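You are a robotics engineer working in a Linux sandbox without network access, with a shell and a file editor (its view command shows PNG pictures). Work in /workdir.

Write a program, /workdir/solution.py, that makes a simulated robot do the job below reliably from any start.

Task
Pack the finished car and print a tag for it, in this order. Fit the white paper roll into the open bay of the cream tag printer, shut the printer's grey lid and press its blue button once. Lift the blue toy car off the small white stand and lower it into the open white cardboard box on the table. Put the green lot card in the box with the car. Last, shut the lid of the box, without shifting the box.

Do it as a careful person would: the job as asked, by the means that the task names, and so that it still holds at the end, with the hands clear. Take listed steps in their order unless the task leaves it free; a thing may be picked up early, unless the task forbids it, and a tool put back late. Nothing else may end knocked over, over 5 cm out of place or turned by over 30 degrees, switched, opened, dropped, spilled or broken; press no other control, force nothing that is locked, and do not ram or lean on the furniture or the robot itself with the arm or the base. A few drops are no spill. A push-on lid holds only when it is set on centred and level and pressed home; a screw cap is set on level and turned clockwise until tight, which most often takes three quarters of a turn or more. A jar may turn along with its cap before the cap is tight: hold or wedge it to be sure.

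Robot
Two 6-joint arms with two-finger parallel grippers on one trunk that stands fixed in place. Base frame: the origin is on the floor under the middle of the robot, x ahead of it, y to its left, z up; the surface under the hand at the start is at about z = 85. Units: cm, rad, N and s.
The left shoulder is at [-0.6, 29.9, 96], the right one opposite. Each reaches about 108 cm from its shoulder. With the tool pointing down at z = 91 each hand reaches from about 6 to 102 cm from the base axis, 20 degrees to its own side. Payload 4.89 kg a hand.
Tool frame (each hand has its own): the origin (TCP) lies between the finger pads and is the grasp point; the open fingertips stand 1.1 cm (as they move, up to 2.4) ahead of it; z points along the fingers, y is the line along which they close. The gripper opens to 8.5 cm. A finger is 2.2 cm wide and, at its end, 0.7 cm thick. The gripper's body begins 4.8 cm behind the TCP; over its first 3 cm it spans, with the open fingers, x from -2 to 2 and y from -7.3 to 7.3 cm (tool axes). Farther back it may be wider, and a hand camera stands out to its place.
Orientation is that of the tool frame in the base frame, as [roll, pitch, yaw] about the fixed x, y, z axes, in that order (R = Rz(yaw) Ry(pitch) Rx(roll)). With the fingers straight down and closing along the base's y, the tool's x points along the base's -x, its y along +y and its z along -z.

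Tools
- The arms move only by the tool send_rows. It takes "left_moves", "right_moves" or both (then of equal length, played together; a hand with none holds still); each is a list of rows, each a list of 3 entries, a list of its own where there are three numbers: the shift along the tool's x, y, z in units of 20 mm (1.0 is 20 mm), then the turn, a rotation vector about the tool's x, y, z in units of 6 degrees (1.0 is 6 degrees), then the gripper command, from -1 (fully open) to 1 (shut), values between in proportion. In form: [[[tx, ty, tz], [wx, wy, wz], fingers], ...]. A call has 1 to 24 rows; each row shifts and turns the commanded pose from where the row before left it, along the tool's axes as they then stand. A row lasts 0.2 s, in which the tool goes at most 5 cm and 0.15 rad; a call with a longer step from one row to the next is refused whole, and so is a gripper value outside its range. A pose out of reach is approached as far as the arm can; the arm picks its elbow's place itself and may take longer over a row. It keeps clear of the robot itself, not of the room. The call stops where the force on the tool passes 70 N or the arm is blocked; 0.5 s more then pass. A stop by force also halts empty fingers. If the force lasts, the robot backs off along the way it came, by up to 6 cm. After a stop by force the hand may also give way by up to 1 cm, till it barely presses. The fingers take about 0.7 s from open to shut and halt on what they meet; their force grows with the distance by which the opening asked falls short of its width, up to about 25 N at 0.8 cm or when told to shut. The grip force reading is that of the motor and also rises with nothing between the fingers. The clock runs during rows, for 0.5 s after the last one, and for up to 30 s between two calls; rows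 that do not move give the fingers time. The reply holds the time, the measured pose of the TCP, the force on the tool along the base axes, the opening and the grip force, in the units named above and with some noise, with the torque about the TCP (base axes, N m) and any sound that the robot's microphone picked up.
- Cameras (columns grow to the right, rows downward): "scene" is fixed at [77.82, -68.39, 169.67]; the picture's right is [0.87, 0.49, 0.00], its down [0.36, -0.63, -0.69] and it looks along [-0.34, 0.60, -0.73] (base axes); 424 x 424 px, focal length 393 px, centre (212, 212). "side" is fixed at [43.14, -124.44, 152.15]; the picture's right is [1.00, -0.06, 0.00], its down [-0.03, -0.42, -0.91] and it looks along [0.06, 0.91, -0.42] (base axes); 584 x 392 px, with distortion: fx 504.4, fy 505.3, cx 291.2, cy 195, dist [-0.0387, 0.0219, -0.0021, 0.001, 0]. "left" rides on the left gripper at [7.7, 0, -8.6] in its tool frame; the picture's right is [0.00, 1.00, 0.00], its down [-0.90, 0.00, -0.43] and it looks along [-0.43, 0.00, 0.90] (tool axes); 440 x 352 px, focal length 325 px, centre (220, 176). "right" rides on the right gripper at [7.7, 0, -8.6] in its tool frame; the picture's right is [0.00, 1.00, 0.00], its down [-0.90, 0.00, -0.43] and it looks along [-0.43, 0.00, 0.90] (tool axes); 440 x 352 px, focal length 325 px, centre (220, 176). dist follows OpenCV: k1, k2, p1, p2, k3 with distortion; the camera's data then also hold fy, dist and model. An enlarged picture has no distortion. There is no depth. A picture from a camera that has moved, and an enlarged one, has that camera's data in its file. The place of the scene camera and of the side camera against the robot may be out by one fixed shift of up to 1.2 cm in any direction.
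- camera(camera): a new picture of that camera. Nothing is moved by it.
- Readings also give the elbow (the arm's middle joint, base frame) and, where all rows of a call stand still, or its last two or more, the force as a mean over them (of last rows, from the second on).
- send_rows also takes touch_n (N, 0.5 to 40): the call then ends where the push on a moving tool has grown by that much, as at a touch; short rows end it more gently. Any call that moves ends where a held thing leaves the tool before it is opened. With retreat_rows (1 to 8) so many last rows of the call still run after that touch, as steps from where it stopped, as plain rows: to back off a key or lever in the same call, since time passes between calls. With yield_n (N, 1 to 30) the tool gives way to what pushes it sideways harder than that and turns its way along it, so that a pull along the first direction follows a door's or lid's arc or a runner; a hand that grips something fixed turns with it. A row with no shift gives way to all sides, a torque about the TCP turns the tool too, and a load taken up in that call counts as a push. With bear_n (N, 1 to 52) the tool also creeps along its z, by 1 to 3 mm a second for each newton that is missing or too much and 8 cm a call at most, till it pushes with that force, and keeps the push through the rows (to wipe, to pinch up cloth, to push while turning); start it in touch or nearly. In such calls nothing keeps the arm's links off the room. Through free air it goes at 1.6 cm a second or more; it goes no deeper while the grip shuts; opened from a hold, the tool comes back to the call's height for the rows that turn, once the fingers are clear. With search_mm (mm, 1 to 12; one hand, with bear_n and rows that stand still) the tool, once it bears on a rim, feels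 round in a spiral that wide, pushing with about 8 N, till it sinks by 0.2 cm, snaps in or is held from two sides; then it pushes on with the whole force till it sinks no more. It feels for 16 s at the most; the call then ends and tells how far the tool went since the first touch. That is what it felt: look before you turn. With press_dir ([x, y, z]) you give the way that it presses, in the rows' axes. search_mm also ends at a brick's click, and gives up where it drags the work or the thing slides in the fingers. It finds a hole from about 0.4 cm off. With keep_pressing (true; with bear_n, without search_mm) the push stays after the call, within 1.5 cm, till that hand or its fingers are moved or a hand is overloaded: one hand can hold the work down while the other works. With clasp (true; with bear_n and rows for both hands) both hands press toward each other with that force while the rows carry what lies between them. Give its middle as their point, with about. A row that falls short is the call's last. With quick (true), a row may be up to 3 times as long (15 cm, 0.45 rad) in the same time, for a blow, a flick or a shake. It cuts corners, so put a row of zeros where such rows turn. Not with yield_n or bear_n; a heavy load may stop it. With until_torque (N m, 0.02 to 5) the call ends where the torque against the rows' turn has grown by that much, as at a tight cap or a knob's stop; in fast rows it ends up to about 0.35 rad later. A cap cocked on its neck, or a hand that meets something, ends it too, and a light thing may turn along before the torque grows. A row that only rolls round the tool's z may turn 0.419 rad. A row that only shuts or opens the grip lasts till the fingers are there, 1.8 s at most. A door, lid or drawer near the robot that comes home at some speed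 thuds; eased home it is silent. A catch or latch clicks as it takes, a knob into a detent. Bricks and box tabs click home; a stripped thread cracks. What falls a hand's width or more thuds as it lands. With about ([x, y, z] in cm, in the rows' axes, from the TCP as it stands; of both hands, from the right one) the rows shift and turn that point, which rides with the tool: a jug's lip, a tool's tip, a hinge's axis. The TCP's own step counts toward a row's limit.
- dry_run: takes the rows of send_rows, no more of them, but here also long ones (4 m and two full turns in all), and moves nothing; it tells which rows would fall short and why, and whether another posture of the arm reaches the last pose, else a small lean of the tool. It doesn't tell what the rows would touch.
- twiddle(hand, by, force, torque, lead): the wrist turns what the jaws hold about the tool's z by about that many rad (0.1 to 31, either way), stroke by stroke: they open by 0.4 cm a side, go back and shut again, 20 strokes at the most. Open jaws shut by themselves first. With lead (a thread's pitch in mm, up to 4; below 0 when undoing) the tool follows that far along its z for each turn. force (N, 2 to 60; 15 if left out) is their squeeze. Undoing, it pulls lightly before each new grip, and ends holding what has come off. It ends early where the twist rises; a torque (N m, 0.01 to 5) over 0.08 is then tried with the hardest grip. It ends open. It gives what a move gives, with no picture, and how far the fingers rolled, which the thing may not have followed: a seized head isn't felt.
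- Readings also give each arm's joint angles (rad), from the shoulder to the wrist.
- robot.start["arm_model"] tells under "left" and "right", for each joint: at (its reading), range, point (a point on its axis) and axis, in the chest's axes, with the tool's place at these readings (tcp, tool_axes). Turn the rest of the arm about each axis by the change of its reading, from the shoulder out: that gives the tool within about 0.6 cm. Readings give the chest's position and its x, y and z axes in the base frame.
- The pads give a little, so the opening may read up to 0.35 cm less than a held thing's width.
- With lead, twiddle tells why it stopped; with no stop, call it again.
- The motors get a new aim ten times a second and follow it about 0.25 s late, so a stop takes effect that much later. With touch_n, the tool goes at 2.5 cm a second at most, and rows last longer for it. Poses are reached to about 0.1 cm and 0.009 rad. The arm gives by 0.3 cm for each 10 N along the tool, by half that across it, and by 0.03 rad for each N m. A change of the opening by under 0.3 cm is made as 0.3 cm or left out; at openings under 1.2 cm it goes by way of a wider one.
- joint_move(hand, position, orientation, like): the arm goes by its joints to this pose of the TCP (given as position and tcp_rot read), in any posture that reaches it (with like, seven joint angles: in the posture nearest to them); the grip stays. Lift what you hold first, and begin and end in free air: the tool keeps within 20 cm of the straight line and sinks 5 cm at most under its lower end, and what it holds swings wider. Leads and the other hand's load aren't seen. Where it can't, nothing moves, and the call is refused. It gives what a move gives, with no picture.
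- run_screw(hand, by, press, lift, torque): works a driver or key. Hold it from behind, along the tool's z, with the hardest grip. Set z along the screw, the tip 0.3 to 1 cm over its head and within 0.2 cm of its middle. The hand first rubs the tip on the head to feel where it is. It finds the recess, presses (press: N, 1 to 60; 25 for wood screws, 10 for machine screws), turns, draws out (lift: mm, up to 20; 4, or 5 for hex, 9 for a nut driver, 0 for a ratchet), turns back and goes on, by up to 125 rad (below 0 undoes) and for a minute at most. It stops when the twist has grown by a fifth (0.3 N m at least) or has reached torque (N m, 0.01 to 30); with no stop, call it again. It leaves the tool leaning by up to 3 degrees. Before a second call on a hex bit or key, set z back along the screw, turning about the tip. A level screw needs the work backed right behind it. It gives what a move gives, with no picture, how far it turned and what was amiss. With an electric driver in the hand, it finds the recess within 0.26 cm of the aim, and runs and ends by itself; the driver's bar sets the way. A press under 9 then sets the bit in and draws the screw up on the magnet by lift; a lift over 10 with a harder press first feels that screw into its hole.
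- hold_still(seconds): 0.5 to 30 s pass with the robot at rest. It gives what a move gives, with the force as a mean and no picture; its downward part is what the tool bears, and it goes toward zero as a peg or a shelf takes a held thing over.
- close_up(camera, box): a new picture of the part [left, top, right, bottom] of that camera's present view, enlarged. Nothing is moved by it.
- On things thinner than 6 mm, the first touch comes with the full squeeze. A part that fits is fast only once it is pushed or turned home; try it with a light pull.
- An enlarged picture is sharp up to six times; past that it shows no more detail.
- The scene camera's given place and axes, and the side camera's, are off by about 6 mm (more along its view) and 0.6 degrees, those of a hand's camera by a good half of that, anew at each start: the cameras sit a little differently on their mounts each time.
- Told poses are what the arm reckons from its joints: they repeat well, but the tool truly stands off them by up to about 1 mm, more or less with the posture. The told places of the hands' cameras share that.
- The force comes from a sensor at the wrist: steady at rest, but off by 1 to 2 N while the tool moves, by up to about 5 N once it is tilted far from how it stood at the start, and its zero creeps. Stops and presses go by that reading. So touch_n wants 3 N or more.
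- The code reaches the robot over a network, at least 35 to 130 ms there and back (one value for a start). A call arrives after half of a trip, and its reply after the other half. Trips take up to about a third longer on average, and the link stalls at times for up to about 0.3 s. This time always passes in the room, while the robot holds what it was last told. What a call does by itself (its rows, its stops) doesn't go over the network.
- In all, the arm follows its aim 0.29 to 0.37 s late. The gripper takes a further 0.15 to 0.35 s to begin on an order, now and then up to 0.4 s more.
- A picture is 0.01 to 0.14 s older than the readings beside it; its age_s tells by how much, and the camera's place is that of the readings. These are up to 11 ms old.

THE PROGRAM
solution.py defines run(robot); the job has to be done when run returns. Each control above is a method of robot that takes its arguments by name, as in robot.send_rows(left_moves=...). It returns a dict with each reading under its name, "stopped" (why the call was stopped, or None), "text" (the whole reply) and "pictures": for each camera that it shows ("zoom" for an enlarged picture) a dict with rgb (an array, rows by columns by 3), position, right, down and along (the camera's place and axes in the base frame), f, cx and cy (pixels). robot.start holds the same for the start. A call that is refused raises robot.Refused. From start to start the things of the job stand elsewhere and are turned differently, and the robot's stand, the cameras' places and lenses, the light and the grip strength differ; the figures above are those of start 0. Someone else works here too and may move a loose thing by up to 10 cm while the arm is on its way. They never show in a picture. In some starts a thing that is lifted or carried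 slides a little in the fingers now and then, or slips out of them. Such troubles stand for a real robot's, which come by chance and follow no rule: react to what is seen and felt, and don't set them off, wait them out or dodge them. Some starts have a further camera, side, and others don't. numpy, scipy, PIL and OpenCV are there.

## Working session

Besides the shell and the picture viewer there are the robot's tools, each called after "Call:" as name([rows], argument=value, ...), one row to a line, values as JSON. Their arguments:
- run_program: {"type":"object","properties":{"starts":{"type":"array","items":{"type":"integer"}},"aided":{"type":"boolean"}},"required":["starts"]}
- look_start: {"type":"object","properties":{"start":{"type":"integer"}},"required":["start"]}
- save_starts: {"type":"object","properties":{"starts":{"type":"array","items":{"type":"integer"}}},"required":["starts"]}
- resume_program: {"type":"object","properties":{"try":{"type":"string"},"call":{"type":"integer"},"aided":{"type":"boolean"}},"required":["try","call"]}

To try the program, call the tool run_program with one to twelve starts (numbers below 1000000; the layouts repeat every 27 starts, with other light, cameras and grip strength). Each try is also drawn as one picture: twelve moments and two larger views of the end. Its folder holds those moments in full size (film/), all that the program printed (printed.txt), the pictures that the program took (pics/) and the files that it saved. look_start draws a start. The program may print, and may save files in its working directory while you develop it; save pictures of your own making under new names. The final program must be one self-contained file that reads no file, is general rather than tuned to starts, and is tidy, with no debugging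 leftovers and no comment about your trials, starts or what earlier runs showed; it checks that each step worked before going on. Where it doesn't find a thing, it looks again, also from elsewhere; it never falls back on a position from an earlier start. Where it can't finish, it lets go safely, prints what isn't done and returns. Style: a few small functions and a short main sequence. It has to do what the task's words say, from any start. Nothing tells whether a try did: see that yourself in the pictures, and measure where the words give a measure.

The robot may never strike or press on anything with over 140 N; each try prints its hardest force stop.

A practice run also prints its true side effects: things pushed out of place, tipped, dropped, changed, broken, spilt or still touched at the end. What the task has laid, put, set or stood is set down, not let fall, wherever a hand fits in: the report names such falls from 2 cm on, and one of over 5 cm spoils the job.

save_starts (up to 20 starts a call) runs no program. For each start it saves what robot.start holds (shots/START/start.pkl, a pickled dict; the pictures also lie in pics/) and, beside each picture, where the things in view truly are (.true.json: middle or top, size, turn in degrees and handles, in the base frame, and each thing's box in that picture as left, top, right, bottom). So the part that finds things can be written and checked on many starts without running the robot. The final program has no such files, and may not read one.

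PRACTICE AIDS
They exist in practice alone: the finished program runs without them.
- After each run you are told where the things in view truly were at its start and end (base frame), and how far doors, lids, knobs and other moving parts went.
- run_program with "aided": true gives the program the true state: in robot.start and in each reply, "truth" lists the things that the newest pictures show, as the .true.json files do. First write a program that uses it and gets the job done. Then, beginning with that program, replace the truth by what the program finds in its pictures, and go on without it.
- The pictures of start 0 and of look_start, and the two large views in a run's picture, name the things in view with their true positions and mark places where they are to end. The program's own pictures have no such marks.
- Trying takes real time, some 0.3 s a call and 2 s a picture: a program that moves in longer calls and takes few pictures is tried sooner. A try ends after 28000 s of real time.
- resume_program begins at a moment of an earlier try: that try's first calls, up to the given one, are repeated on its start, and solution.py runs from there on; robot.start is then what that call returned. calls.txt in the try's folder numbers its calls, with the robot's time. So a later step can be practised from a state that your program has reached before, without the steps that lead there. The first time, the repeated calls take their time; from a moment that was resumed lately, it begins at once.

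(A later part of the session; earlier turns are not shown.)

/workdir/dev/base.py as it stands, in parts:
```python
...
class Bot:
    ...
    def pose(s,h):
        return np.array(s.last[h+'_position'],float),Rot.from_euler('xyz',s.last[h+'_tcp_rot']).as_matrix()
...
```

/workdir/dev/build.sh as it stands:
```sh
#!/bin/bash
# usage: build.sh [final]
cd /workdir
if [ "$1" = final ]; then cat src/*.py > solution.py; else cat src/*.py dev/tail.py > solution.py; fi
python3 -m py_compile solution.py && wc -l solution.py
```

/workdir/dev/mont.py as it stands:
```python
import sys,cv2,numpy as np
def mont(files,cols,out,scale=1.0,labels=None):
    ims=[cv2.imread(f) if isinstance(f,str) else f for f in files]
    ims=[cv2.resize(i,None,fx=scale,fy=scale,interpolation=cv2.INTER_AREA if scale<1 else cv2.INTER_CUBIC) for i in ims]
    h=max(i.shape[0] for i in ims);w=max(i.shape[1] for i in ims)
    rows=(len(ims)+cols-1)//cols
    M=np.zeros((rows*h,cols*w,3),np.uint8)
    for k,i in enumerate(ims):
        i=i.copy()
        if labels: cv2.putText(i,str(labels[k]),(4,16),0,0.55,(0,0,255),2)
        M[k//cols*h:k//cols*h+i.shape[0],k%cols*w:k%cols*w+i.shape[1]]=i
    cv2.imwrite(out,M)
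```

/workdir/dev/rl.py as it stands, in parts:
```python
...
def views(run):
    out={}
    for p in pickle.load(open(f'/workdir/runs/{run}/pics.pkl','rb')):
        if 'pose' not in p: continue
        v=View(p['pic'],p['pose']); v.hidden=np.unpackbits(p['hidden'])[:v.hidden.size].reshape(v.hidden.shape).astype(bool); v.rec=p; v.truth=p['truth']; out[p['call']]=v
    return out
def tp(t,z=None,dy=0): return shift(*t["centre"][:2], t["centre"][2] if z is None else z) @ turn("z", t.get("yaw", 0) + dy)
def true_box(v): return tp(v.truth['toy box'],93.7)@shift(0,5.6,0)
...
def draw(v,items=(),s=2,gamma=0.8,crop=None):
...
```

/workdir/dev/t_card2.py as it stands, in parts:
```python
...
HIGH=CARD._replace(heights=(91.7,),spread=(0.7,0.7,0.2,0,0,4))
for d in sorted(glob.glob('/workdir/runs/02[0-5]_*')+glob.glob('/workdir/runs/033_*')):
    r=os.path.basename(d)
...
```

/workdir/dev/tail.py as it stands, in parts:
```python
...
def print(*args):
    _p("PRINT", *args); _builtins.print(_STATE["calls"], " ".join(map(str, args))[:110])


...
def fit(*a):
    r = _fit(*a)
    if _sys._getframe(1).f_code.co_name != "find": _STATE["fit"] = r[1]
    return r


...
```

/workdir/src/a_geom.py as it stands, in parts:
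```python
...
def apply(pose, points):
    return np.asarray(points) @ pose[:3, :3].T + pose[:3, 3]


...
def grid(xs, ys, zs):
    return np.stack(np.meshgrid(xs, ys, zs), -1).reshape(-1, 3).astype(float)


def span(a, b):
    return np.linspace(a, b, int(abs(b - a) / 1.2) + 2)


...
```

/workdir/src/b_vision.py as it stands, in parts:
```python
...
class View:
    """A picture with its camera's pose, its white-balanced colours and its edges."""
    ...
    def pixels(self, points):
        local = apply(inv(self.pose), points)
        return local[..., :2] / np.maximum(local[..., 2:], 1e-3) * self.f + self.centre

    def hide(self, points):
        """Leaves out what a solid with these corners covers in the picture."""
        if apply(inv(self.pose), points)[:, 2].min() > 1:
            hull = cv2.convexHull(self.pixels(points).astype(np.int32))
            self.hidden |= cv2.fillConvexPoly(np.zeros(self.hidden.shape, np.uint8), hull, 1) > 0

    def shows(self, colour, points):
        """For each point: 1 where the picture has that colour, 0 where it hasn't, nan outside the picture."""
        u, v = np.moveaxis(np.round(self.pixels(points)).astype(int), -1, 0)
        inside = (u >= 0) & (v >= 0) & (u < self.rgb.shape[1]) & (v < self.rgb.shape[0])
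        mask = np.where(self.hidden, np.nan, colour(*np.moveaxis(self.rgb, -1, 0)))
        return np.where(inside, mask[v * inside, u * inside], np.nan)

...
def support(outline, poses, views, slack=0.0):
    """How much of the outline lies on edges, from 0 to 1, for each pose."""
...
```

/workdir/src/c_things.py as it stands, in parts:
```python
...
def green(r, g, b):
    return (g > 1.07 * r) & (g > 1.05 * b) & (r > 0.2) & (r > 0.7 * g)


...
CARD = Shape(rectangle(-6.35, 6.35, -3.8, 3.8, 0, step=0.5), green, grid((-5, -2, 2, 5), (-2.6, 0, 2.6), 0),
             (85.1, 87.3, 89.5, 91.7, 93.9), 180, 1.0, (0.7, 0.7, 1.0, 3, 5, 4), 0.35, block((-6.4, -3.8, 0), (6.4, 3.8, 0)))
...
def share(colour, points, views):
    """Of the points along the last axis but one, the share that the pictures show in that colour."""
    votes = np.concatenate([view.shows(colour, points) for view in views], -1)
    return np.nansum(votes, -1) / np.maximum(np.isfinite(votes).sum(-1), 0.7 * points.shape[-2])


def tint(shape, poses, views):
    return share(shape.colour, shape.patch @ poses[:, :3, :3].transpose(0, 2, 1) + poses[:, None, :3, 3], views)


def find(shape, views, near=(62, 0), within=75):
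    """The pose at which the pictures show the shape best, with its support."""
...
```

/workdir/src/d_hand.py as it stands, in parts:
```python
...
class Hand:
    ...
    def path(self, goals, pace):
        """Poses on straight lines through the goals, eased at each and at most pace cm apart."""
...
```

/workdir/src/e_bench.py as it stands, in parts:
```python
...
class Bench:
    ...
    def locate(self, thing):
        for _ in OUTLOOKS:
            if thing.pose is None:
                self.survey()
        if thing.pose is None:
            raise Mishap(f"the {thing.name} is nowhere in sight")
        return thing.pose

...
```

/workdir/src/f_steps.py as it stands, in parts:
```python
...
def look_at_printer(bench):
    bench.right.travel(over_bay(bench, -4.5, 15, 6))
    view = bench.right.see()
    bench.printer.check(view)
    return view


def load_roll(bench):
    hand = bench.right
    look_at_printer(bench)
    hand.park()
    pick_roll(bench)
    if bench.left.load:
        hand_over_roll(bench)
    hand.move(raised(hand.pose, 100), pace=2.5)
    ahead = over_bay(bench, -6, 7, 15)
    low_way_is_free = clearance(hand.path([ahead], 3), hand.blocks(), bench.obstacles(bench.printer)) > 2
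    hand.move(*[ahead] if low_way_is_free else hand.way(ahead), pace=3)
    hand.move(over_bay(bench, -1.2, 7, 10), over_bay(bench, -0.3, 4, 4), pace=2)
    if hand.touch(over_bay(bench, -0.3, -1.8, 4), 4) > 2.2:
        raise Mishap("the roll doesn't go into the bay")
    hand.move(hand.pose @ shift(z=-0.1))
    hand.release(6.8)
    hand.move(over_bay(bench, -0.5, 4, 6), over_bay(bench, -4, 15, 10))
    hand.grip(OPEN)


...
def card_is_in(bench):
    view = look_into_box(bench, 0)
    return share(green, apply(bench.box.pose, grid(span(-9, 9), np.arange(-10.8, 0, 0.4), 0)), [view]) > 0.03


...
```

```bash
cd /workdir && grep -vE "printer|== (shut|print)" runs/034_start23/log.txt | cut -c1-150 | awk -F'[][]' '$2<42 || ($2>112 && $2<215)' | head -70; grep -h "\] find" runs/034_*/log.txt | grep -E "^\[2[0-9]\]" | awk '{print $3,$5}' | sort | awk '{a[$1]=a[$1]" "$2} END{for(k in a) print k,a[k]}'; grep -h "find card" runs/034_*/log.txt | uniq | cut -c1-100
```

```text
[2] == load_roll t 0.0 cpu 0.6
[22] find roll q 0.70 at [ 37.92 -28.1   90.84] 0 err [ 0.12 -0.1  -0.16] 0.0
[22] find lying q 0.32 at [ 29.38 -58.46  88.94] -2 err [ 22.56 -22.13   0.94] 59.0
[22] find car q 0.75 at [59.92 35.57 94.32] 55 err [-0.05 -0.21  0.12] 0.2
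[22] find card q 0.31 at [ 39.3  -38.73  86.62] 90 err [ 1.73  0.4  -5.08] -0.4
[22] find box q 0.56 at [47.45  9.96 93.7 ] -96 err [ 0.04  0.18 -0.  ] -0.6
[22] find card q 0.31 at [ 39.3  -38.73  86.62] 90 err [ 1.73  0.4  -5.08] -0.4
[22] find screwdriver q 0.42 at [ 63.65 -11.03 105.  ] 0 err [0.15 0.47 0.  ] 0.0
[26] room 13 of 13 21.34
[30] check (other 0.75) roll q 0.75 at [ 37.86 -27.94  90.88] 0 err [ 0.06  0.06 -0.12] 0.0
[32] check (other 0.70) roll q 0.70 at [ 37.79 -28.06  91.04] 0 err [-0.01 -0.06  0.04] 0.0
[33] t=52.8 TRUTH lot card [39.9, -36.0, 91.7] by 1.4 yaw -74.0 tilt 32 now None
[34] t=54.9 TRUTH lot card [40.0, -35.8, 91.7] by 0.2 yaw -72.0 tilt 35 now None
[35] t=56.2 SEAT tag roll left [-0.09  0.05  2.56] z 88.5 tilt 0 w 5.6 
[35] t=56.2 TRUTH lot card [40.2, -36.1, 91.7] by 0.4 yaw -71.0 tilt 30 now None
[35] room 36 of 36 6.86
[37] t=62.8 TRUTH lot card [44.5, -35.7, 85.0] by 8.0 yaw -91.0 tilt 0 now None
[41] reseat roll q 0.64 by [ 0.01 -0.   -0.04] pivot -0.6 middle err [ 0.07  0.06 -0.01] tilt 44 true 45
[115] check (other 0.68) box q 0.69 at [47.22  9.77 93.7 ] -95 err [ 0.13  0.17 -0.  ] 0.7
[115] BOXMEAN1 lid 100.0 true 100.9 box q 0.00 at [47.22  9.77 93.7 ] -95 err [ 0.13  0.17 -0.  ] 0.7
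[115] find car q 0.82 at [40.99  8.57 91.31] -96 err [ 0.06  0.09 -0.29] 0.2
[115] == pack_card t 221.8 cpu 10.1
[120] check (other 0.69) box q 0.69 at [47.17  9.98 93.7 ] -95 err [-0.08  0.1  -0.  ] 0.6
[124] check (other 0.19) box q 0.72 at [47.02  9.58 93.7 ] -95 err [ 0.34 -0.01 -0.  ] 0.8
[124] BOXMEAN2 lid 100.0 true 100.9 box q 0.00 at [47.1   9.78 93.7 ] -95 err [ 0.13  0.04 -0.  ] 0.7
[146] find card q 0.68 at [ 44.71 -35.83  85.15] 89 err [0.13 0.21 0.15] -0.3
[146] find card q 0.68 at [ 44.71 -35.83  85.15] 89 err [0.13 0.21 0.15] -0.3
[152] check (other 0.00) card q 0.70 at [ 44.61 -35.71  85.1 ] 89 err [0.01 0.11 0.1 ] -0.3
[152] room 63 of 63 0.78
[153] DRY right hand would fall short: row 12, 13, 14, 15 (row 12: joint 6 at its end (1 is at the shoulder); short by 0.3 cm and 0.122 rad; another p
[158] t=301.8 send_rows stopped=stopped in row 6 (right hand): TOUCH [] w=8.52,5.04
[158] touch short 2.8
[159] t=305.3 TRUTH lot card [44.5, -32.9, 85.0] by 2.8 yaw -90.0 tilt 0 now None
[159] t=305.3 TRUTH tape measure [39.1, -36.3, 88.4] by 0.7 yaw -81.0 tilt 1 now None
[162] lost card 0.22983431816101074 0.14660121917724608
[162] PRINT Trouble: the card is no longer in sight
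[174] check (other 0.72) box q 0.72 at [47.25  9.75 93.7 ] -95 err [ 0.15  0.19 -0.  ] 0.8
[174] BOXMEAN1 lid 100.0 true 100.9 box q 0.00 at [47.25  9.75 93.7 ] -95 err [ 0.15  0.19 -0.  ] 0.8
[174] share green 0.0
[179] check (other 0.68) box q 0.69 at [47.17 10.07 93.7 ] -96 err [-0.17  0.09 -0.  ] 0.5
[183] check (other 0.15) box q 0.70 at [47.04  9.62 93.7 ] -95 err [ 0.29  0.   -0.  ] 1.0
[183] BOXMEAN2 lid 100.0 true 100.9 box q 0.00 at [47.11  9.85 93.7 ] -95 err [ 0.06  0.04 -0.  ] 0.7
[205] find card q 0.74 at [ 44.67 -33.    84.99] 90 err [ 0.1   0.17 -0.01] -0.3
[211] check (other 0.66) card q 0.66 at [ 44.64 -32.92  85.1 ] 90 err [0.02 0.14 0.1 ] -0.2
[211] room 63 of 63 0.85
[212] DRY right hand would fall short: row 12, 13, 14 (row 12: joint 6 at its end (1 is at the shoulder); short by 0.1 cm and 0.087 rad; another postu
[213] DRY right hand would fall short: row 12, 13, 14 (row 12: joint 6 at its end (1 is at the shoulder); short by 0.1 cm and 0.087 rad; another postu
[214] DRY right hand would fall short: row 12, 13, 14 (row 12: joint 6 at its end (1 is at the shoulder); short by 0.1 cm and 0.087 rad; another postu
roll  0.58 0.65 0.70 0.72 0.74 0.74 0.80 0.82 0.84 0.84
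printer  0.68 0.69 0.71 0.71 0.72 0.72 0.72 0.73 0.76 0.76
car  0.71 0.72 0.73 0.73 0.74 0.75 0.75 0.75 0.75 0.77
box  0.42 0.51 0.54 0.56 0.58 0.59 0.59 0.62 0.66 0.67
card  0.31 0.31 0.67 0.67 0.69 0.69 0.72 0.72 0.72 0.72 0.77 0.77 0.78 0.78 0.81 0.81 0.81 0.81 0.81 0.81
lying  0.27 0.31 0.32 0.32 0.32 0.33 0.33 0.35 0.42 0.47
screwdriver  0.39 0.40 0.42 0.44 0.45 0.45 0.46 0.52 0.68 0.71
[22] find card q 0.78 at [ 39.08 -37.04  91.63] 90 err [ 0.04  0.08 -0.07] -0.2
[22] find card q 0.81 at [ 39.1  -36.91  91.73] 90 err [-0.09  0.2   0.03] -0.1
[22] find card q 0.81 at [ 44.08 -41.86  91.76] 90 err [-0.14  0.08  0.06] -0.2
[22] find card q 0.31 at [ 39.3  -38.73  86.62] 90 err [ 1.73  0.4  -5.08] -0.4
[146] find card q 0.68 at [ 44.71 -35.83  85.15] 89 err [0.13 0.21 0.15] -0.3
[205] find card q 0.74 at [ 44.67 -33.    84.99] 90 err [ 0.1   0.17 -0.01] -0.3
[22] find card q 0.67 at [ 39.02 -32.1   91.66] 90 err [ 0.1   0.12 -0.04] -0.4
[22] find card q 0.69 at [ 39.24 -31.83  91.59] 90 err [-0.17  0.34 -0.11] -0.4
[22] find card q 0.72 at [ 39.23 -37.1   91.71] 90 err [0.1  0.23 0.01] -0.1
[22] find card q 0.72 at [ 44.14 -37.14  91.64] 90 err [ 0.14  0.24 -0.06] -0.2
[22] find card q 0.81 at [ 43.92 -32.09  91.71] 90 err [ 0.09 -0.08  0.01] -0.3
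[22] find card q 0.77 at [ 39.19 -37.17  91.72] 90 err [0.17 0.19 0.02] -0.0
```

```bash
cd /workdir && cat > dev/t_card23.py <<'E'
import sys; sys.path.insert(0,'/workdir/dev')
from rl import *
V=views('034_start23'); cs=sorted(V)[:6]; vs=[V[c] for c in cs]; print(cs)
T=tp(vs[-1].truth['lot card'])
P,q=find(CARD,vs); print(P[:3,3],q, np.degrees(np.arccos(P[2,2])))
P2,q2=fit(CARD.outline,T,CARD.spread,vs); print(P2[:3,3],q2,tint(CARD,P2[None],vs),tint(CARD,P[None],vs))
ims=[]
for v in vs[3:5]:
    print(support(CARD.outline,np.array([P,P2,T]),[v]))
    u=np.round(v.pixels(apply(T,CARD.patch))).astype(int); print(v.rgb[u[:,1],u[:,0]].round(2).tolist().__repr__()[:10]); c=v.rgb[u[:,1],u[:,0]]; print('g/r',c[:,1]/c[:,0],'\ng/b',c[:,1]/c[:,2],'\ng',c[:,1])
    print(v.rec['pic']['rgb'][u[:3,1],u[:3,0]])
    ims.append(draw(v,[(CARD.outline,P),(CARD.outline,P2)],s=3,crop=500))
    m=green(*np.moveaxis(v.rgb,-1,0)); w=View(v.rec['pic'],v.pose); w.rgb=w.rgb*np.where(m,0.5,1)[...,None]; ims.append(draw(w,[(CARD.outline,P),(CARD.outline,P2)],s=3,crop=500))
mont(ims,4,'/workdir/view/m1.png',0.7)
E
python3 dev/t_card23.py
```

```text
[5, 8, 11, 15, 18, 21]
[ 39.3  -38.73  86.62] 0.305742609500885 25.30107616086776
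[ 39.09 -37.06  91.62] 0.6662820816040039 [0.21] [0.42]
[0.54 0.57 0.3 ]
[[0.899999
g/r [1.15 1.14 1.14 1.08 1.14 1.17 1.13 1.1  1.12 1.17 1.14 1.11] 
g/b [1.04 1.02 1.03 1.02 1.04 1.04 1.02 1.02 1.03 1.02 1.03 1.03] 
g [1.03 0.94 1.02 1.   1.03 1.02 0.98 0.98 0.97 0.62 0.76 0.78]
[[220 255 253]
 [175 205 212]
 [213 247 246]]
[0.45 0.76 0.49]
[[1.059999
g/r [1.   1.   1.12 1.17 1.   1.   1.14 1.18 1.   1.02 1.17 1.19] 
g/b [1.06 1.05 1.04 1.06 1.05 1.06 1.06 1.07 1.04 1.02 1.05 1.07] 
g [1.06 1.05 0.97 0.99 1.05 1.06 1.04 1.01 1.01 0.86 0.88 0.88]
[[254 254 253]
 [247 249 251]
 [180 208 215]]
```

View /workdir/view/m1.png

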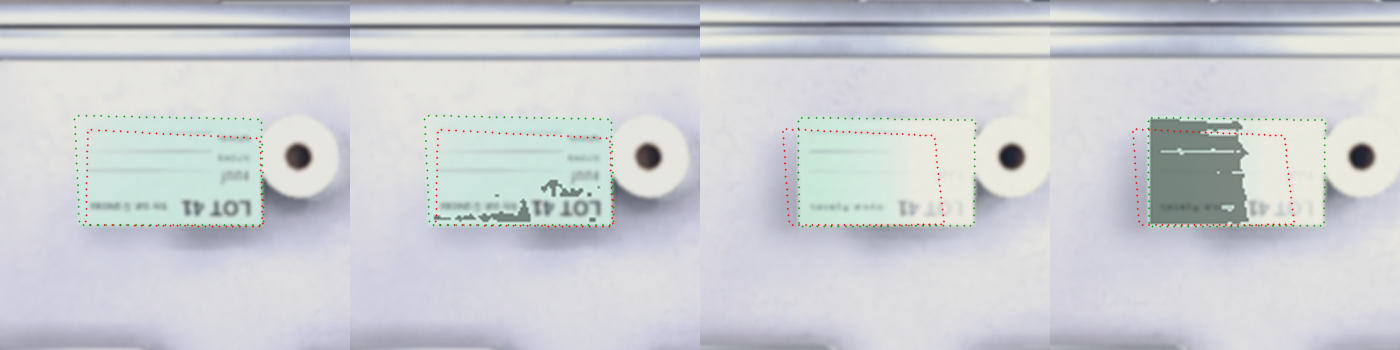

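```bash
cd /workdir && cat > dev/t_green.py <<'E'
import sys; sys.path.insert(0,'/workdir/dev')
from rl import *
import os
tests=dict(old=green,
 a=lambda r,g,b:(g>1.07*r)&(g>1.0*b)&(r>0.2)&(r>0.7*g),
 b=lambda r,g,b:(g>1.07*r)&(g>0.98*b)&(2*g>1.05*(r+b))&(r>0.2)&(r>0.7*g),
 c=lambda r,g,b:(g>1.05*r)&(g>1.0*b)&(2*g>1.05*(r+b))&(r>0.2)&(r>0.7*g))
rows=[];box=[]
for d in sorted(glob.glob('/workdir/runs/02[0-5]_*')+glob.glob('/workdir/runs/03[34]_*')):
    r=os.path.basename(d)
    try: V=views(r)
    except Exception as e: continue
    for c,v in V.items():
        if 'lot card' not in v.truth: continue
        t=v.truth['lot card']; T=tp(t)
        if abs(t['centre'][2]-91.7)<0.1 and not t.get('tilt') and c<135:
            s=v.shows(green,apply(T,CARD.patch))
            if np.isfinite(s).all():
                u=np.round(v.pixels(apply(T,CARD.patch))).astype(int); col=v.rgb[u[:,1],u[:,0]]
                w=View(v.rec['pic'],v.pose); w.hide(apply(T,grid((-7,7),(-4.5,4.5),0)))
                rows.append((r,c,np.median(col[:,1]/col[:,0]),np.median(col[:,1]/col[:,2]),[v.shows(f,apply(T,CARD.patch)).mean() for f in tests.values()],[100*f(*np.moveaxis(v.rgb,-1,0))[~w.hidden].mean() for f in tests.values()]))
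        if 'toy box' in v.truth and abs(v.pose[2,2])>0.995 and abs(v.pose[2,3]-125.7)<1 and c>95:
            B=true_box(v); inside=np.hypot(*(T-tp(v.truth['toy box']))[:2,3])<6
            box.append((inside,[share(f,apply(B,grid(span(-9,9),np.arange(-10.8,0,0.4),0)),[v]) for f in tests.values()],v.truth['box lid']['now']))
print(len(rows))
print('g/r',np.percentile([x[2] for x in rows],[0,2,10,50,90,100]),'g/b',np.percentile([x[3] for x in rows],[0,2,10,50,90,100]))
print('hit\n',np.percentile([x[4] for x in rows],[0,2,10,50],axis=0)); print('false %\n',np.percentile([x[5] for x in rows],[50,90,100],axis=0))
np.set_printoptions(precision=3)
for i in (0,1): print('card in box',i,'\n',np.percentile([x[1] for x in box if x[0]==i and x[2]>50],[0,10,50,90,100],axis=0))
for x in sorted(rows,key=lambda x:x[4][1])[:6]: print(x[:2],np.round(x[2:4],2),np.round(x[4],2))
E
python3 dev/t_green.py
```

```text
0Traceback (most recent call last):
  File "/workdir/dev/t_green.py", line 26, in <module>
    print('g/r',np.percentile([x[2] for x in rows],[0,2,10,50,90,100]),'g/b',np.percentile([x[3] for x in rows],[0,2,10,50,90,100]))
                ~~~~~~~~~~~~~^^^^^^^^^^^^^^^^^^^^^^^^^^^^^^^^^^^^^^^^^
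    return _quantile_unchecked(
        a, q, axis, out, overwrite_input, method, keepdims, weights)
    return _ureduce(a,
                    func=_quantile_ureduce_func,
    ...<5 lines>...
                    overwrite_input=overwrite_input,
                    method=method)
    r = func(a, **kwargs)
    result = _quantile(arr,
                       quantiles=q,
    ...<2 lines>...
                       out=out,
                       weights=wgt)
    slices_having_nans = np.isnan(arr[-1, ...])
                                  ~~~^^^^^^^^^
IndexError: index -1 is out of bounds for axis 0 with size 0
```

```bash
cd /workdir && sed -i "s/and not t.get('tilt') and c<135/and t.get('tilt',0)<6 and c<145/; s/abs(t\['centre'\]\[2\]-91.7)<0.1/abs(t['centre'][2]-91.7)<0.15/" dev/t_green.py && python3 dev/t_green.py
```

```text
0Traceback (most recent call last):
  File "/workdir/dev/t_green.py", line 26, in <module>
    print('g/r',np.percentile([x[2] for x in rows],[0,2,10,50,90,100]),'g/b',np.percentile([x[3] for x in rows],[0,2,10,50,90,100]))
                ~~~~~~~~~~~~~^^^^^^^^^^^^^^^^^^^^^^^^^^^^^^^^^^^^^^^^^
    return _quantile_unchecked(
        a, q, axis, out, overwrite_input, method, keepdims, weights)
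    return _ureduce(a,
                    func=_quantile_ureduce_func,
    ...<5 lines>...
                    overwrite_input=overwrite_input,
                    method=method)
    r = func(a, **kwargs)
    result = _quantile(arr,
                       quantiles=q,
    ...<2 lines>...
                       out=out,
                       weights=wgt)
    slices_having_nans = np.isnan(arr[-1, ...])
                                  ~~~^^^^^^^^^
IndexError: index -1 is out of bounds for axis 0 with size 0
```

```bash
cd /workdir && python3 - <<'E'
import sys; sys.path.insert(0,'/workdir/dev')
from rl import *
V=views('034_start0')
for c in (15,18): print(V[c].truth['lot card'])
E
```

```text
{'name': 'lot card', 'centre': [39.0, -37.0, 91.7], 'size': [12.7, 7.6, 0.0], 'yaw': -90.0, 'tilt': 7, 'foot_top_z': [90.8, 92.6]}
{'name': 'lot card', 'centre': [39.0, -37.0, 91.7], 'size': [12.7, 7.6, 0.0], 'yaw': -90.0, 'tilt': 7, 'foot_top_z': [90.8, 92.6]}
```

```bash
cd /workdir && sed -i "s/t.get('tilt',0)<6/t.get('tilt',0)<9/" dev/t_green.py && python3 dev/t_green.py 2>&1 | tail -40
```

```text
218
g/r [1.02 1.07 1.13 1.18 1.21 1.22] g/b [1.03 1.07 1.11 1.14 1.18 1.65]
hit
 [[0.   0.25 0.25 0.25]
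 [0.28 0.39 0.39 0.39]
 [0.67 0.67 0.67 0.75]
 [1.   1.   1.   1.  ]]
false %
 [[0.73 0.82 0.81 0.85]
 [1.3  1.41 1.41 1.46]
 [1.61 1.76 1.83 1.94]]
card in box 0 
 [[0.    0.    0.    0.   ]
 [0.    0.    0.    0.   ]
 [0.    0.    0.    0.   ]
 [0.    0.    0.    0.   ]
 [0.002 0.002 0.002 0.002]]
card in box 1 
 [[0.024 0.024 0.024 0.024]
 [0.061 0.063 0.063 0.071]
 [0.095 0.1   0.101 0.111]
 [0.125 0.129 0.127 0.138]
 [0.144 0.144 0.144 0.157]]
('025_start26', 92) [1.07 1.21] [0.25 0.25 0.25 0.25]
('025_start36', 91) [1.02 1.65] [0.25 0.25 0.25 0.25]
('034_start25', 18) [1.03 1.12] [0.25 0.25 0.25 0.33]
('034_start3', 18) [1.04 1.12] [0.25 0.25 0.25 0.33]
('025_start32', 91) [1.18 1.18] [0.33 0.33 0.33 0.33]
('022_start3', 91) [1.09 1.13] [0.5  0.5  0.5  0.67]
```

```bash
cd /workdir && cat > dev/sub.py <<'E'
def sub(f,a,b):
    f='/workdir/'+f; s=open(f).read(); assert s.count(a)==1,(f,a,s.count(a)); open(f,'w').write(s.replace(a,b))
E
python3 - <<'E'
import sys; sys.path.insert(0,'/workdir/dev')
from sub import sub
sub('src/c_things.py','return (g > 1.07 * r) & (g > 1.05 * b) & (r > 0.2) & (r > 0.7 * g)','return (g > 1.05 * r) & (g > b) & (g > 0.525 * (r + b)) & (r > 0.2) & (r > 0.7 * g)')
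sub('src/f_steps.py','''    hand = bench.right
    look_at_printer(bench)
''','''    hand = bench.right
    for neighbour in bench.box, bench.card:
        bench.locate(neighbour)
    look_at_printer(bench)
''')
sub('src/f_steps.py',"[view]) > 0.03","[view]) > 0.015")
E
python3 dev/t_card23.py | head -3; dev/build.sh
```

```text
[5, 8, 11, 15, 18, 21]
[ 39.06 -37.14  90.99] 0.6293856906890869 1.8389366224652575
[ 39.09 -37.06  91.62] 0.6662820816040039 [0.71] [0.75]
1156 solution.py
```

Call:
run_program(starts=[23,8,9,10,11,12,14,15], aided=true)

```text
start 23: the program ran to its end; ended at 443 s after 230 calls; force stops 0; side effects: none; picture: runs/035_start23/film.png
truly, at the start (base frame, cm): tag roll middle [37.8, -28.0, 88.0], turned -61.0 degrees; printer roll bay top [84.4, -25.5, 86.4], turned -90.0 degrees; printer lid middle [89.1, -25.5, 98.4], turned to 80.0 degrees (shut 0.0, open 105.0); print button middle [77.5, -28.9, 93.5], slid to -0.0 (shut 0.0, open 0.3); toy car middle [58.7, 34.2, 91.5], turned -35.0 degrees; toy box middle [41.7, 10.5, 89.3], turned -95.0 degrees; lot card middle [38.9, -37.0, 91.7], turned -90.0 degrees; box lid middle [48.3, 9.9, 99.8], turned to 100.0 degrees (shut 0.0, open 150.0); direction switch middle [61.5, -11.5, 103.9], slid to -0.5 (shut -0.5, open 0.5); cordless screwdriver middle [63.5, -11.5, 97.5], turned -90.0 degrees; tape measure middle [39.0, -37.0, 88.3], turned -90.0 degrees; start button middle [61.9, 6.5, 88.7], slid to -0.0 (shut 0.0, open 0.3); car roof middle [56.0, 16.4, 85.3], turned -80.0 degrees; bonnet screw middle [56.8, 31.5, 92.3], turned -35.0 degrees; spare wheel middle [55.7, -25.3, 86.0], turned -47.0 degrees; stop button middle [61.9, 0.5, 88.7], slid to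 -0.0 (shut 0.0, open 0.3)
truly, at the end (base frame, cm): tag roll middle [84.0, -25.6, 89.3], turned 0.0 degrees; printer lid middle [85.1, -25.5, 93.9], turned to -0.0 degrees (shut 0.0, open 105.0); print button middle [77.5, -28.9, 93.5], slid to -0.0 (shut 0.0, open 0.3); toy car middle [41.0, 10.4, 88.9], turned 174.0 degrees; toy box middle [41.4, 10.5, 89.3], turned -96.0 degrees; lot card middle [45.2, 10.3, 88.9], turned 84.0 degrees; box lid middle [40.9, 10.6, 93.6], turned to -0.0 degrees (shut 0.0, open 150.0); tape measure middle [39.0, -37.0, 88.3], turned -90.0 degrees; bench scale tare button middle [54.9, -54.0, 86.9], slid to -0.0 (shut 0.0, open 0.2); bench scale middle [63.5, -48.5, 85.9], turned -90.0 degrees
truly, parts that move: printer lid turns from 0 (shut) to 105 (open) degrees: 80 at the start, -0 to 80 on the way, -0 at the end; print button slides from 0 (shut) to 3 (open) mm: -0 at the start, -0 to 2.4 on the way, -0 at the end; box lid turns from 0 (shut) to 150 (open) degrees: 100 at the start, -0 to 100.8 on the way, -0 at the end; direction switch slides from -5 (shut) to 5 (open) mm: -5 at the start, -5 to -5 on the way, -5 at the end; start button slides from 0 (shut) to 3 (open) mm: -0 at the start, -0 to -0 on the way, -0 at the end; stop button slides from 0 (shut) to 3 (open) mm: -0 at the start, -0 to -0 on the way, -0 at the end; front right wheel turns from 0 (shut) to 360 (open) degrees: 0 at the start, 0 to 0.4 on the way, 0.4 at the end; rear right wheel turns from 0 (shut) to 360 (open) degrees: 0 at the start, 0 to 0 on the way, 0 at the end
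37 Trouble: the roll slipped out of the fingers
230 All done.

start 8: the program ran to its end; ended at 394 s after 184 calls; force stops 0; side effects: none; picture: runs/035_start8/film.png
truly, at the start (base frame, cm): tag roll middle [38.3, -10.6, 88.0], turned -14.0 degrees; printer lid middle [89.1, -25.5, 98.4], turned to 80.0 degrees (shut 0.0, open 105.0); print button middle [77.5, -28.9, 93.5], slid to -0.0 (shut 0.0, open 0.3); toy car middle [58.7, 34.2, 91.5], turned -35.0 degrees; toy box middle [34.4, 14.5, 89.3], turned -89.0 degrees; lot card middle [38.9, -37.0, 91.7], turned -90.0 degrees; box lid middle [41.0, 14.6, 99.8], turned to 100.0 degrees (shut 0.0, open 150.0); direction switch middle [61.5, -11.5, 103.9], slid to -0.5 (shut -0.5, open 0.5); cordless screwdriver middle [63.5, -11.5, 97.5], turned -90.0 degrees; bonnet screw middle [56.8, 31.5, 92.3], turned -35.0 degrees; car roof middle [59.7, 35.6, 94.1], turned -35.0 degrees; front right wheel middle [52.9, 32.3, 89.7], turned to 0.0 degrees (shut 0.0, open 360.0); roof screw middle [60.1, 36.2, 94.2], turned -35.0 degrees; front left wheel middle [58.9, 28.1, 89.7], turned to 0.0 degrees (shut 0.0, open 360.0); tape measure middle [39.0, -37.0, 88.3], turned -90.0 degrees; car roof middle [56.0, 16.4, 85.3], turned -80.0 degrees
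truly, at the end (base frame, cm): tag roll middle [84.1, -25.4, 89.3], turned 0.0 degrees; printer lid middle [85.1, -25.5, 93.9], turned to -0.0 degrees (shut 0.0, open 105.0); toy car middle [33.5, 14.5, 88.9], turned -180.0 degrees; toy box middle [34.1, 14.5, 89.3], turned -89.0 degrees; lot card middle [37.8, 14.5, 88.9], turned 90.0 degrees; box lid middle [33.6, 14.5, 93.6], turned to -0.0 degrees (shut 0.0, open 150.0); tape measure middle [39.0, -37.0, 88.3], turned -90.0 degrees; bench scale tare button middle [54.9, -54.0, 86.9], slid to -0.0 (shut 0.0, open 0.2); bench scale middle [63.5, -48.5, 85.9], turned -90.0 degrees
truly, parts that move: printer lid turns from 0 (shut) to 105 (open) degrees: 80 at the start, -0 to 80 on the way, -0 at the end; print button slides from 0 (shut) to 3 (open) mm: -0 at the start, -0 to 2.4 on the way, -0 at the end; box lid turns from 0 (shut) to 150 (open) degrees: 100 at the start, -0 to 101.2 on the way, -0 at the end; direction switch slides from -5 (shut) to 5 (open) mm: -5 at the start, -5 to -5 on the way, -5 at the end; front right wheel turns from 0 (shut) to 360 (open) degrees: 0 at the start, 0 to 0 on the way, 0 at the end; front left wheel turns from 0 (shut) to 360 (open) degrees: 0 at the start, 0 to 7.1 on the way, 7.1 at the end; rear left wheel turns from 0 (shut) to 360 (open) degrees: 0 at the start, -0.1 to 1.1 on the way, 1 at the end; bench scale tare button slides from 0 (shut) to 2 (open) mm: -0 at the start, -0 to -0 on the way, -0 at the end
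184 All done.

start 9: the program ran to its end; ended at 372 s after 184 calls; force stops 0; side effects: none; picture: runs/035_start9/film.png
truly, at the start (base frame, cm): tag roll middle [49.7, -21.3, 88.0], turned 158.0 degrees; printer lid middle [94.1, -20.5, 98.4], turned to 80.0 degrees (shut 0.0, open 105.0); print button middle [82.5, -23.9, 93.5], slid to -0.0 (shut 0.0, open 0.3); toy car middle [63.7, 39.2, 91.5], turned -35.0 degrees; toy box middle [46.2, -1.7, 89.3], turned -89.0 degrees; lot card middle [43.9, -32.0, 91.7], turned -90.0 degrees; box lid middle [52.8, -1.6, 99.8], turned to 100.0 degrees (shut 0.0, open 150.0); direction switch middle [66.5, -6.5, 103.9], slid to -0.5 (shut -0.5, open 0.5); tape measure middle [44.0, -32.0, 88.3], turned -90.0 degrees; cordless screwdriver middle [68.5, -6.5, 97.5], turned -90.0 degrees; spare wheel middle [60.7, -20.3, 86.0], turned -47.0 degrees; parts tray middle [62.5, -19.5, 86.8], turned -88.0 degrees; spare wheel middle [64.1, -22.2, 86.0], turned -71.0 degrees; spare wheel middle [60.8, -16.5, 86.0], turned -82.0 degrees; spare wheel middle [64.3, -18.1, 86.0], turned -58.0 degrees; parts tray middle [58.2, -5.0, 86.2], turned -92.0 degrees
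truly, at the end (base frame, cm): tag roll middle [89.0, -20.5, 89.2], turned -180.0 degrees; printer lid middle [90.1, -20.5, 93.9], turned to -0.0 degrees (shut 0.0, open 105.0); print button middle [82.5, -23.9, 93.5], slid to -0.0 (shut 0.0, open 0.3); toy car middle [45.4, -1.7, 88.9], turned -180.0 degrees; toy box middle [45.9, -1.7, 89.3], turned -90.0 degrees; lot card middle [49.6, -1.8, 89.0], turned 90.0 degrees; box lid middle [45.3, -1.7, 93.6], turned to -0.0 degrees (shut 0.0, open 150.0); tape measure middle [44.0, -32.0, 88.3], turned -90.0 degrees; bench scale tare button middle [59.9, -49.0, 86.9], slid to -0.0 (shut 0.0, open 0.2)
truly, parts that move: printer lid turns from 0 (shut) to 105 (open) degrees: 80 at the start, -0 to 80 on the way, -0 at the end; print button slides from 0 (shut) to 3 (open) mm: -0 at the start, -0 to 2.4 on the way, -0 at the end; box lid turns from 0 (shut) to 150 (open) degrees: 100 at the start, -0 to 100.5 on the way, -0 at the end; direction switch slides from -5 (shut) to 5 (open) mm: -5 at the start, -5 to -5 on the way, -5 at the end; bench scale tare button slides from 0 (shut) to 2 (open) mm: -0 at the start, -0 to -0 on the way, -0 at the end; front right wheel turns from 0 (shut) to 360 (open) degrees: 0 at the start, 0 to 0.5 on the way, 0.5 at the end; front left wheel turns from 0 (shut) to 360 (open) degrees: 0 at the start, 0 to 6.2 on the way, 6.2 at the end; rear right wheel turns from 0 (shut) to 360 (open) degrees: 0 at the start, 0 to 0.3 on the way, 0.3 at the end
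184 All done.

start 10: the program ran to its end; ended at 367 s after 183 calls; force stops 0; side effects: none; picture: runs/035_start10/film.png
truly, at the start (base frame, cm): tag roll middle [41.0, -30.2, 88.0], turned -112.0 degrees; printer roll bay top [89.4, -30.5, 86.4], turned -90.0 degrees; printer lid middle [94.1, -30.5, 98.4], turned to 80.0 degrees (shut 0.0, open 105.0); print button middle [82.5, -33.9, 93.5], slid to -0.0 (shut 0.0, open 0.3); toy car middle [63.7, 29.2, 91.5], turned -35.0 degrees; toy box middle [41.4, 2.6, 89.3], turned 1.0 degrees; lot card middle [43.9, -42.0, 91.7], turned -90.0 degrees; box lid middle [41.3, 9.2, 99.8], turned to 100.0 degrees (shut 0.0, open 150.0); direction switch middle [66.5, -16.5, 103.9], slid to -0.5 (shut -0.5, open 0.5); tape measure middle [44.0, -42.0, 88.3], turned -90.0 degrees; cordless screwdriver middle [68.5, -16.5, 97.5], turned -90.0 degrees; spare wheel middle [60.7, -30.3, 86.0], turned -47.0 degrees; parts tray middle [62.5, -29.5, 86.8], turned -88.0 degrees; spare wheel middle [64.1, -32.2, 86.0], turned -71.0 degrees; spare wheel middle [60.8, -26.5, 86.0], turned -82.0 degrees; spare wheel middle [64.3, -28.1, 86.0], turned -58.0 degrees
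truly, at the end (base frame, cm): tag roll middle [89.1, -30.6, 89.3], turned -180.0 degrees; printer lid middle [90.1, -30.5, 93.9], turned to -0.0 degrees (shut 0.0, open 105.0); print button middle [82.5, -33.9, 93.5], slid to -0.0 (shut 0.0, open 0.3); toy car middle [41.3, 1.8, 88.9], turned -90.0 degrees; toy box middle [41.4, 2.3, 89.3], turned 1.0 degrees; lot card middle [41.1, 6.0, 88.9], turned 0.0 degrees; box lid middle [41.4, 1.7, 93.6], turned to -0.0 degrees (shut 0.0, open 150.0); tape measure middle [44.0, -42.0, 88.3], turned -90.0 degrees; bench scale tare button middle [59.9, -59.0, 86.9], slid to -0.0 (shut 0.0, open 0.2); bench scale middle [68.5, -53.5, 85.9], turned -90.0 degrees; car roof middle [48.2, 86.1, 93.3], turned -90.0 degrees
truly, parts that move: printer lid turns from 0 (shut) to 105 (open) degrees: 80 at the start, -0 to 80 on the way, -0 at the end; print button slides from 0 (shut) to 3 (open) mm: -0 at the start, -0 to 2.2 on the way, -0 at the end; box lid turns from 0 (shut) to 150 (open) degrees: 100 at the start, -0 to 100.7 on the way, -0 at the end; direction switch slides from -5 (shut) to 5 (open) mm: -5 at the start, -5 to -5 on the way, -5 at the end; rear left wheel turns from 0 (shut) to 360 (open) degrees: 0 at the start, -3.6 to 0 on the way, -3.6 at the end; front left wheel turns from 0 (shut) to 360 (open) degrees: 0 at the start, -2.7 to 0 on the way, -2.6 at the end; rear right wheel turns from 0 (shut) to 360 (open) degrees: 0 at the start, 0 to 0 on the way, 0 at the end; front right wheel turns from 0 (shut) to 360 (open) degrees: 0 at the start, 0 to 0 on the way, 0 at the end
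183 All done.

start 11: the program ran to its end; ended at 466 s after 236 calls; force stops 0; side effects: none; picture: runs/035_start11/film.png
truly, at the start (base frame, cm): tag roll middle [42.8, -9.8, 88.0], turned -116.0 degrees; printer lid middle [89.1, -25.5, 98.4], turned to 80.0 degrees (shut 0.0, open 105.0); print button middle [77.5, -28.9, 93.5], slid to -0.0 (shut 0.0, open 0.3); toy car middle [58.7, 34.2, 91.5], turned -35.0 degrees; toy box middle [39.7, 12.4, 89.3], turned 125.0 degrees; lot card middle [39.0, -37.0, 91.7], turned -90.0 degrees; box lid middle [34.3, 8.7, 99.8], turned to 100.0 degrees (shut 0.0, open 150.0); direction switch middle [61.6, -11.5, 103.9], slid to -0.5 (shut -0.5, open 0.5); tape measure middle [39.0, -37.0, 88.3], turned -90.0 degrees; cordless screwdriver middle [63.5, -11.5, 97.5], turned -90.0 degrees; spare wheel middle [55.7, -25.3, 86.0], turned -47.0 degrees; parts tray middle [57.5, -24.5, 86.8], turned -88.0 degrees; spare wheel middle [59.1, -27.2, 86.0], turned -71.0 degrees; spare wheel middle [55.8, -21.5, 86.0], turned -82.0 degrees; spare wheel middle [59.3, -23.1, 86.0], turned -58.0 degrees; bench scale tare button middle [54.9, -54.0, 86.9], slid to -0.0 (shut 0.0, open 0.2)
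truly, at the end (base frame, cm): tag roll middle [84.3, -25.8, 89.2], turned 4.0 degrees; printer lid middle [85.1, -25.5, 93.9], turned to -0.0 degrees (shut 0.0, open 105.0); print button middle [77.5, -28.9, 93.5], slid to -0.0 (shut 0.0, open 0.3); toy car middle [40.1, 12.9, 88.9], turned -145.0 degrees; toy box middle [39.8, 12.5, 89.3], turned 125.0 degrees; lot card middle [36.8, 10.2, 88.9], turned 125.0 degrees; box lid middle [40.3, 12.8, 93.6], turned to -0.0 degrees (shut 0.0, open 150.0); tape measure middle [39.0, -37.0, 88.3], turned -90.0 degrees; bench scale tare button middle [54.9, -54.0, 86.9], slid to -0.0 (shut 0.0, open 0.2); bench scale middle [63.5, -48.5, 85.9], turned -90.0 degrees
truly, parts that move: printer lid turns from 0 (shut) to 105 (open) degrees: 80 at the start, -0 to 80 on the way, -0 at the end; print button slides from 0 (shut) to 3 (open) mm: -0 at the start, -0 to 2.4 on the way, -0 at the end; box lid turns from 0 (shut) to 150 (open) degrees: 100 at the start, -0 to 100.4 on the way, -0 at the end; direction switch slides from -5 (shut) to 5 (open) mm: -5 at the start, -5 to -5 on the way, -5 at the end; bench scale tare button slides from 0 (shut) to 2 (open) mm: -0 at the start, -0 to -0 on the way, -0 at the end; rear right wheel turns from 0 (shut) to 360 (open) degrees: 0 at the start, -0.1 to 2 on the way, 2 at the end; front right wheel turns from 0 (shut) to 360 (open) degrees: 0 at the start, -0.1 to 10 on the way, 10 at the end; front left wheel turns from 0 (shut) to 360 (open) degrees: 0 at the start, -0.1 to 1.1 on the way, 1 at the end
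92 Trouble: the car slipped out of the fingers
236 All done.

start 12: the program ran to its end; ended at 391 s after 185 calls; force stops 0; side effects: none; picture: runs/035_start12/film.png
truly, at the start (base frame, cm): tag roll middle [46.4, -25.5, 88.0], turned -102.0 degrees; printer lid middle [94.1, -30.5, 98.4], turned to 80.0 degrees (shut 0.0, open 105.0); print button middle [82.5, -33.9, 93.5], slid to -0.0 (shut 0.0, open 0.3); toy car middle [63.7, 29.2, 91.5], turned -35.0 degrees; toy box middle [43.0, 2.2, 89.3], turned -65.0 degrees; lot card middle [44.0, -42.0, 91.7], turned -90.0 degrees; box lid middle [49.0, 5.0, 99.8], turned to 100.0 degrees (shut 0.0, open 150.0); direction switch middle [66.6, -16.5, 103.9], slid to -0.5 (shut -0.5, open 0.5); tape measure middle [44.0, -42.0, 88.3], turned -90.0 degrees; cordless screwdriver middle [68.5, -16.5, 97.5], turned -90.0 degrees; bonnet screw middle [61.8, 26.5, 92.3], turned -35.0 degrees; car roof middle [61.0, 11.5, 85.3], turned -80.0 degrees; start button middle [66.9, 1.5, 88.7], slid to -0.0 (shut 0.0, open 0.3); front right wheel middle [57.9, 27.3, 89.7], turned to 0.0 degrees (shut 0.0, open 360.0); spare wheel middle [60.7, -30.3, 86.0], turned -47.0 degrees; stop button middle [66.9, -4.5, 88.7], slid to -0.0 (shut 0.0, open 0.3)
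truly, at the end (base frame, cm): tag roll middle [89.1, -30.5, 89.3], turned 0.0 degrees; printer lid middle [90.1, -30.5, 93.9], turned to -0.0 degrees (shut 0.0, open 105.0); print button middle [82.5, -33.9, 93.5], slid to -0.0 (shut 0.0, open 0.3); toy car middle [42.8, 1.8, 88.9], turned -155.0 degrees; toy box middle [43.0, 2.2, 89.3], turned -65.0 degrees; lot card middle [46.5, 3.9, 89.0], turned 115.0 degrees; box lid middle [42.5, 2.0, 93.6], turned to -0.0 degrees (shut 0.0, open 150.0); tape measure middle [44.0, -42.0, 88.3], turned -90.0 degrees; bench scale tare button middle [59.9, -59.0, 86.9], slid to -0.0 (shut 0.0, open 0.2); bench scale middle [68.5, -53.5, 85.9], turned -90.0 degrees
truly, parts that move: printer lid turns from 0 (shut) to 105 (open) degrees: 80 at the start, -0 to 80 on the way, -0 at the end; print button slides from 0 (shut) to 3 (open) mm: -0 at the start, -0 to 2.3 on the way, -0 at the end; box lid turns from 0 (shut) to 150 (open) degrees: 100 at the start, -0 to 100.1 on the way, -0 at the end; direction switch slides from -5 (shut) to 5 (open) mm: -5 at the start, -5 to -5 on the way, -5 at the end; start button slides from 0 (shut) to 3 (open) mm: -0 at the start, -0 to -0 on the way, -0 at the end; front right wheel turns from 0 (shut) to 360 (open) degrees: 0 at the start, -0.4 to 0 on the way, -0.4 at the end; stop button slides from 0 (shut) to 3 (open) mm: -0 at the start, -0 to -0 on the way, -0 at the end; rear right wheel turns from 0 (shut) to 360 (open) degrees: 0 at the start, -0.4 to 0 on the way, -0.4 at the end
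185 All done.

start 14: the program ran to its end; ended at 396 s after 192 calls; force stops 0; side effects: none; picture: runs/035_start14/film.png
truly, at the start (base frame, cm): tag roll middle [43.4, -4.2, 88.0], turned 14.0 degrees; printer roll bay top [84.4, -20.5, 86.4], turned -90.0 degrees; printer lid middle [89.1, -20.5, 98.4], turned to 80.0 degrees (shut 0.0, open 105.0); print button middle [77.5, -23.9, 93.5], slid to -0.0 (shut 0.0, open 0.3); toy car middle [58.7, 39.2, 91.5], turned -35.0 degrees; toy box middle [36.5, 18.6, 89.3], turned -94.0 degrees; lot card middle [39.0, -32.0, 91.7], turned -90.0 degrees; box lid middle [43.1, 18.2, 99.8], turned to 100.0 degrees (shut 0.0, open 150.0); direction switch middle [61.6, -6.5, 103.9], slid to -0.5 (shut -0.5, open 0.5); cordless screwdriver middle [63.5, -6.5, 97.5], turned -90.0 degrees; tape measure middle [39.0, -32.0, 88.3], turned -90.0 degrees; spare wheel middle [55.7, -20.3, 86.0], turned -47.0 degrees; spare wheel middle [59.1, -22.2, 86.0], turned -71.0 degrees; start button middle [61.9, 11.5, 88.7], slid to -0.0 (shut 0.0, open 0.3); parts tray middle [57.5, -19.5, 86.8], turned -88.0 degrees; spare wheel middle [55.8, -16.5, 86.0], turned -82.0 degrees
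truly, at the end (base frame, cm): tag roll middle [84.0, -20.5, 89.3], turned 0.0 degrees; printer lid middle [85.1, -20.5, 93.9], turned to -0.0 degrees (shut 0.0, open 105.0); print button middle [77.5, -23.9, 93.5], slid to -0.0 (shut 0.0, open 0.3); toy car middle [36.0, 18.6, 88.9], turned 176.0 degrees; toy box middle [36.4, 18.6, 89.3], turned -94.0 degrees; lot card middle [40.2, 18.6, 88.9], turned 86.0 degrees; box lid middle [35.8, 18.6, 93.6], turned to -0.0 degrees (shut 0.0, open 150.0); bench scale tare button middle [54.9, -49.0, 86.9], slid to -0.0 (shut 0.0, open 0.2); tape measure middle [39.0, -32.0, 88.3], turned -90.0 degrees; bench scale middle [63.5, -43.5, 85.9], turned -90.0 degrees
truly, parts that move: printer lid turns from 0 (shut) to 105 (open) degrees: 80 at the start, -0 to 80 on the way, -0 at the end; print button slides from 0 (shut) to 3 (open) mm: -0 at the start, -0 to 2.5 on the way, -0 at the end; box lid turns from 0 (shut) to 150 (open) degrees: 100 at the start, -0 to 100.7 on the way, -0 at the end; direction switch slides from -5 (shut) to 5 (open) mm: -5 at the start, -5 to -5 on the way, -5 at the end; start button slides from 0 (shut) to 3 (open) mm: -0 at the start, -0 to -0 on the way, -0 at the end; rear right wheel turns from 0 (shut) to 360 (open) degrees: 0 at the start, 0 to 0 on the way, 0 at the end; front right wheel turns from 0 (shut) to 360 (open) degrees: 0 at the start, 0 to 0.1 on the way, 0.1 at the end; rear left wheel turns from 0 (shut) to 360 (open) degrees: 0 at the start, -0.4 to 0 on the way, -0.4 at the end
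192 All done.

start 15: the program ran to its end; ended at 365 s after 183 calls; force stops 0; side effects: none; picture: runs/035_start15/film.png
truly, at the start (base frame, cm): tag roll middle [47.4, -8.5, 88.0], turned 156.0 degrees; printer lid middle [94.1, -20.5, 98.4], turned to 80.0 degrees (shut 0.0, open 105.0); print button middle [82.5, -23.9, 93.5], slid to -0.0 (shut 0.0, open 0.3); toy car middle [63.7, 39.2, 91.5], turned -35.0 degrees; toy box middle [46.4, 22.1, 89.3], turned -89.0 degrees; lot card middle [43.9, -32.0, 91.7], turned -90.0 degrees; box lid middle [53.0, 22.2, 99.8], turned to 100.0 degrees (shut 0.0, open 150.0); direction switch middle [66.5, -6.5, 103.9], slid to -0.5 (shut -0.5, open 0.5); cordless screwdriver middle [68.5, -6.5, 97.5], turned -90.0 degrees; tape measure middle [44.0, -32.0, 88.3], turned -90.0 degrees; car roof middle [61.0, 21.4, 85.3], turned -80.0 degrees; start button middle [66.9, 11.5, 88.7], slid to -0.0 (shut 0.0, open 0.3); spare wheel middle [60.8, -16.5, 86.0], turned -82.0 degrees; spare screw middle [58.0, -5.6, 85.8], turned -130.0 degrees; parts tray middle [58.2, -5.0, 86.2], turned -92.0 degrees; spare wheel middle [60.7, -20.3, 86.0], turned -47.0 degrees
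truly, at the end (base frame, cm): tag roll middle [89.3, -20.5, 89.3], turned 179.0 degrees; printer lid middle [90.1, -20.5, 93.9], turned to -0.0 degrees (shut 0.0, open 105.0); print button middle [82.5, -23.9, 93.5], slid to -0.0 (shut 0.0, open 0.3); toy car middle [45.7, 22.0, 88.9], turned -179.0 degrees; toy box middle [46.2, 22.1, 89.3], turned -89.0 degrees; lot card middle [49.9, 22.2, 88.9], turned 91.0 degrees; box lid middle [45.6, 22.1, 93.6], turned to -0.0 degrees (shut 0.0, open 150.0); tape measure middle [44.0, -32.0, 88.3], turned -90.0 degrees; bench scale tare button middle [59.9, -49.0, 86.9], slid to -0.0 (shut 0.0, open 0.2); front right wheel middle [49.3, 26.9, 87.1], turned to 0.6 degrees (shut 0.0, open 360.0); car roof middle [45.7, 20.2, 91.5], turned -179.0 degrees; roof screw middle [45.7, 19.6, 91.6], turned -179.0 degrees
truly, parts that move: printer lid turns from 0 (shut) to 105 (open) degrees: 80 at the start, -0 to 80 on the way, -0 at the end; print button slides from 0 (shut) to 3 (open) mm: -0 at the start, -0 to 2.5 on the way, -0 at the end; box lid turns from 0 (shut) to 150 (open) degrees: 100 at the start, -0 to 100.9 on the way, -0 at the end; direction switch slides from -5 (shut) to 5 (open) mm: -5 at the start, -5 to -5 on the way, -5 at the end; start button slides from 0 (shut) to 3 (open) mm: -0 at the start, -0 to -0 on the way, -0 at the end; front right wheel turns from 0 (shut) to 360 (open) degrees: 0 at the start, 0 to 0.6 on the way, 0.6 at the end; rear right wheel turns from 0 (shut) to 360 (open) degrees: 0 at the start, 0 to 0.6 on the way, 0.6 at the end; front left wheel turns from 0 (shut) to 360 (open) degrees: 0 at the start, 0 to 1.2 on the way, 1.2 at the end
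183 All done.
```

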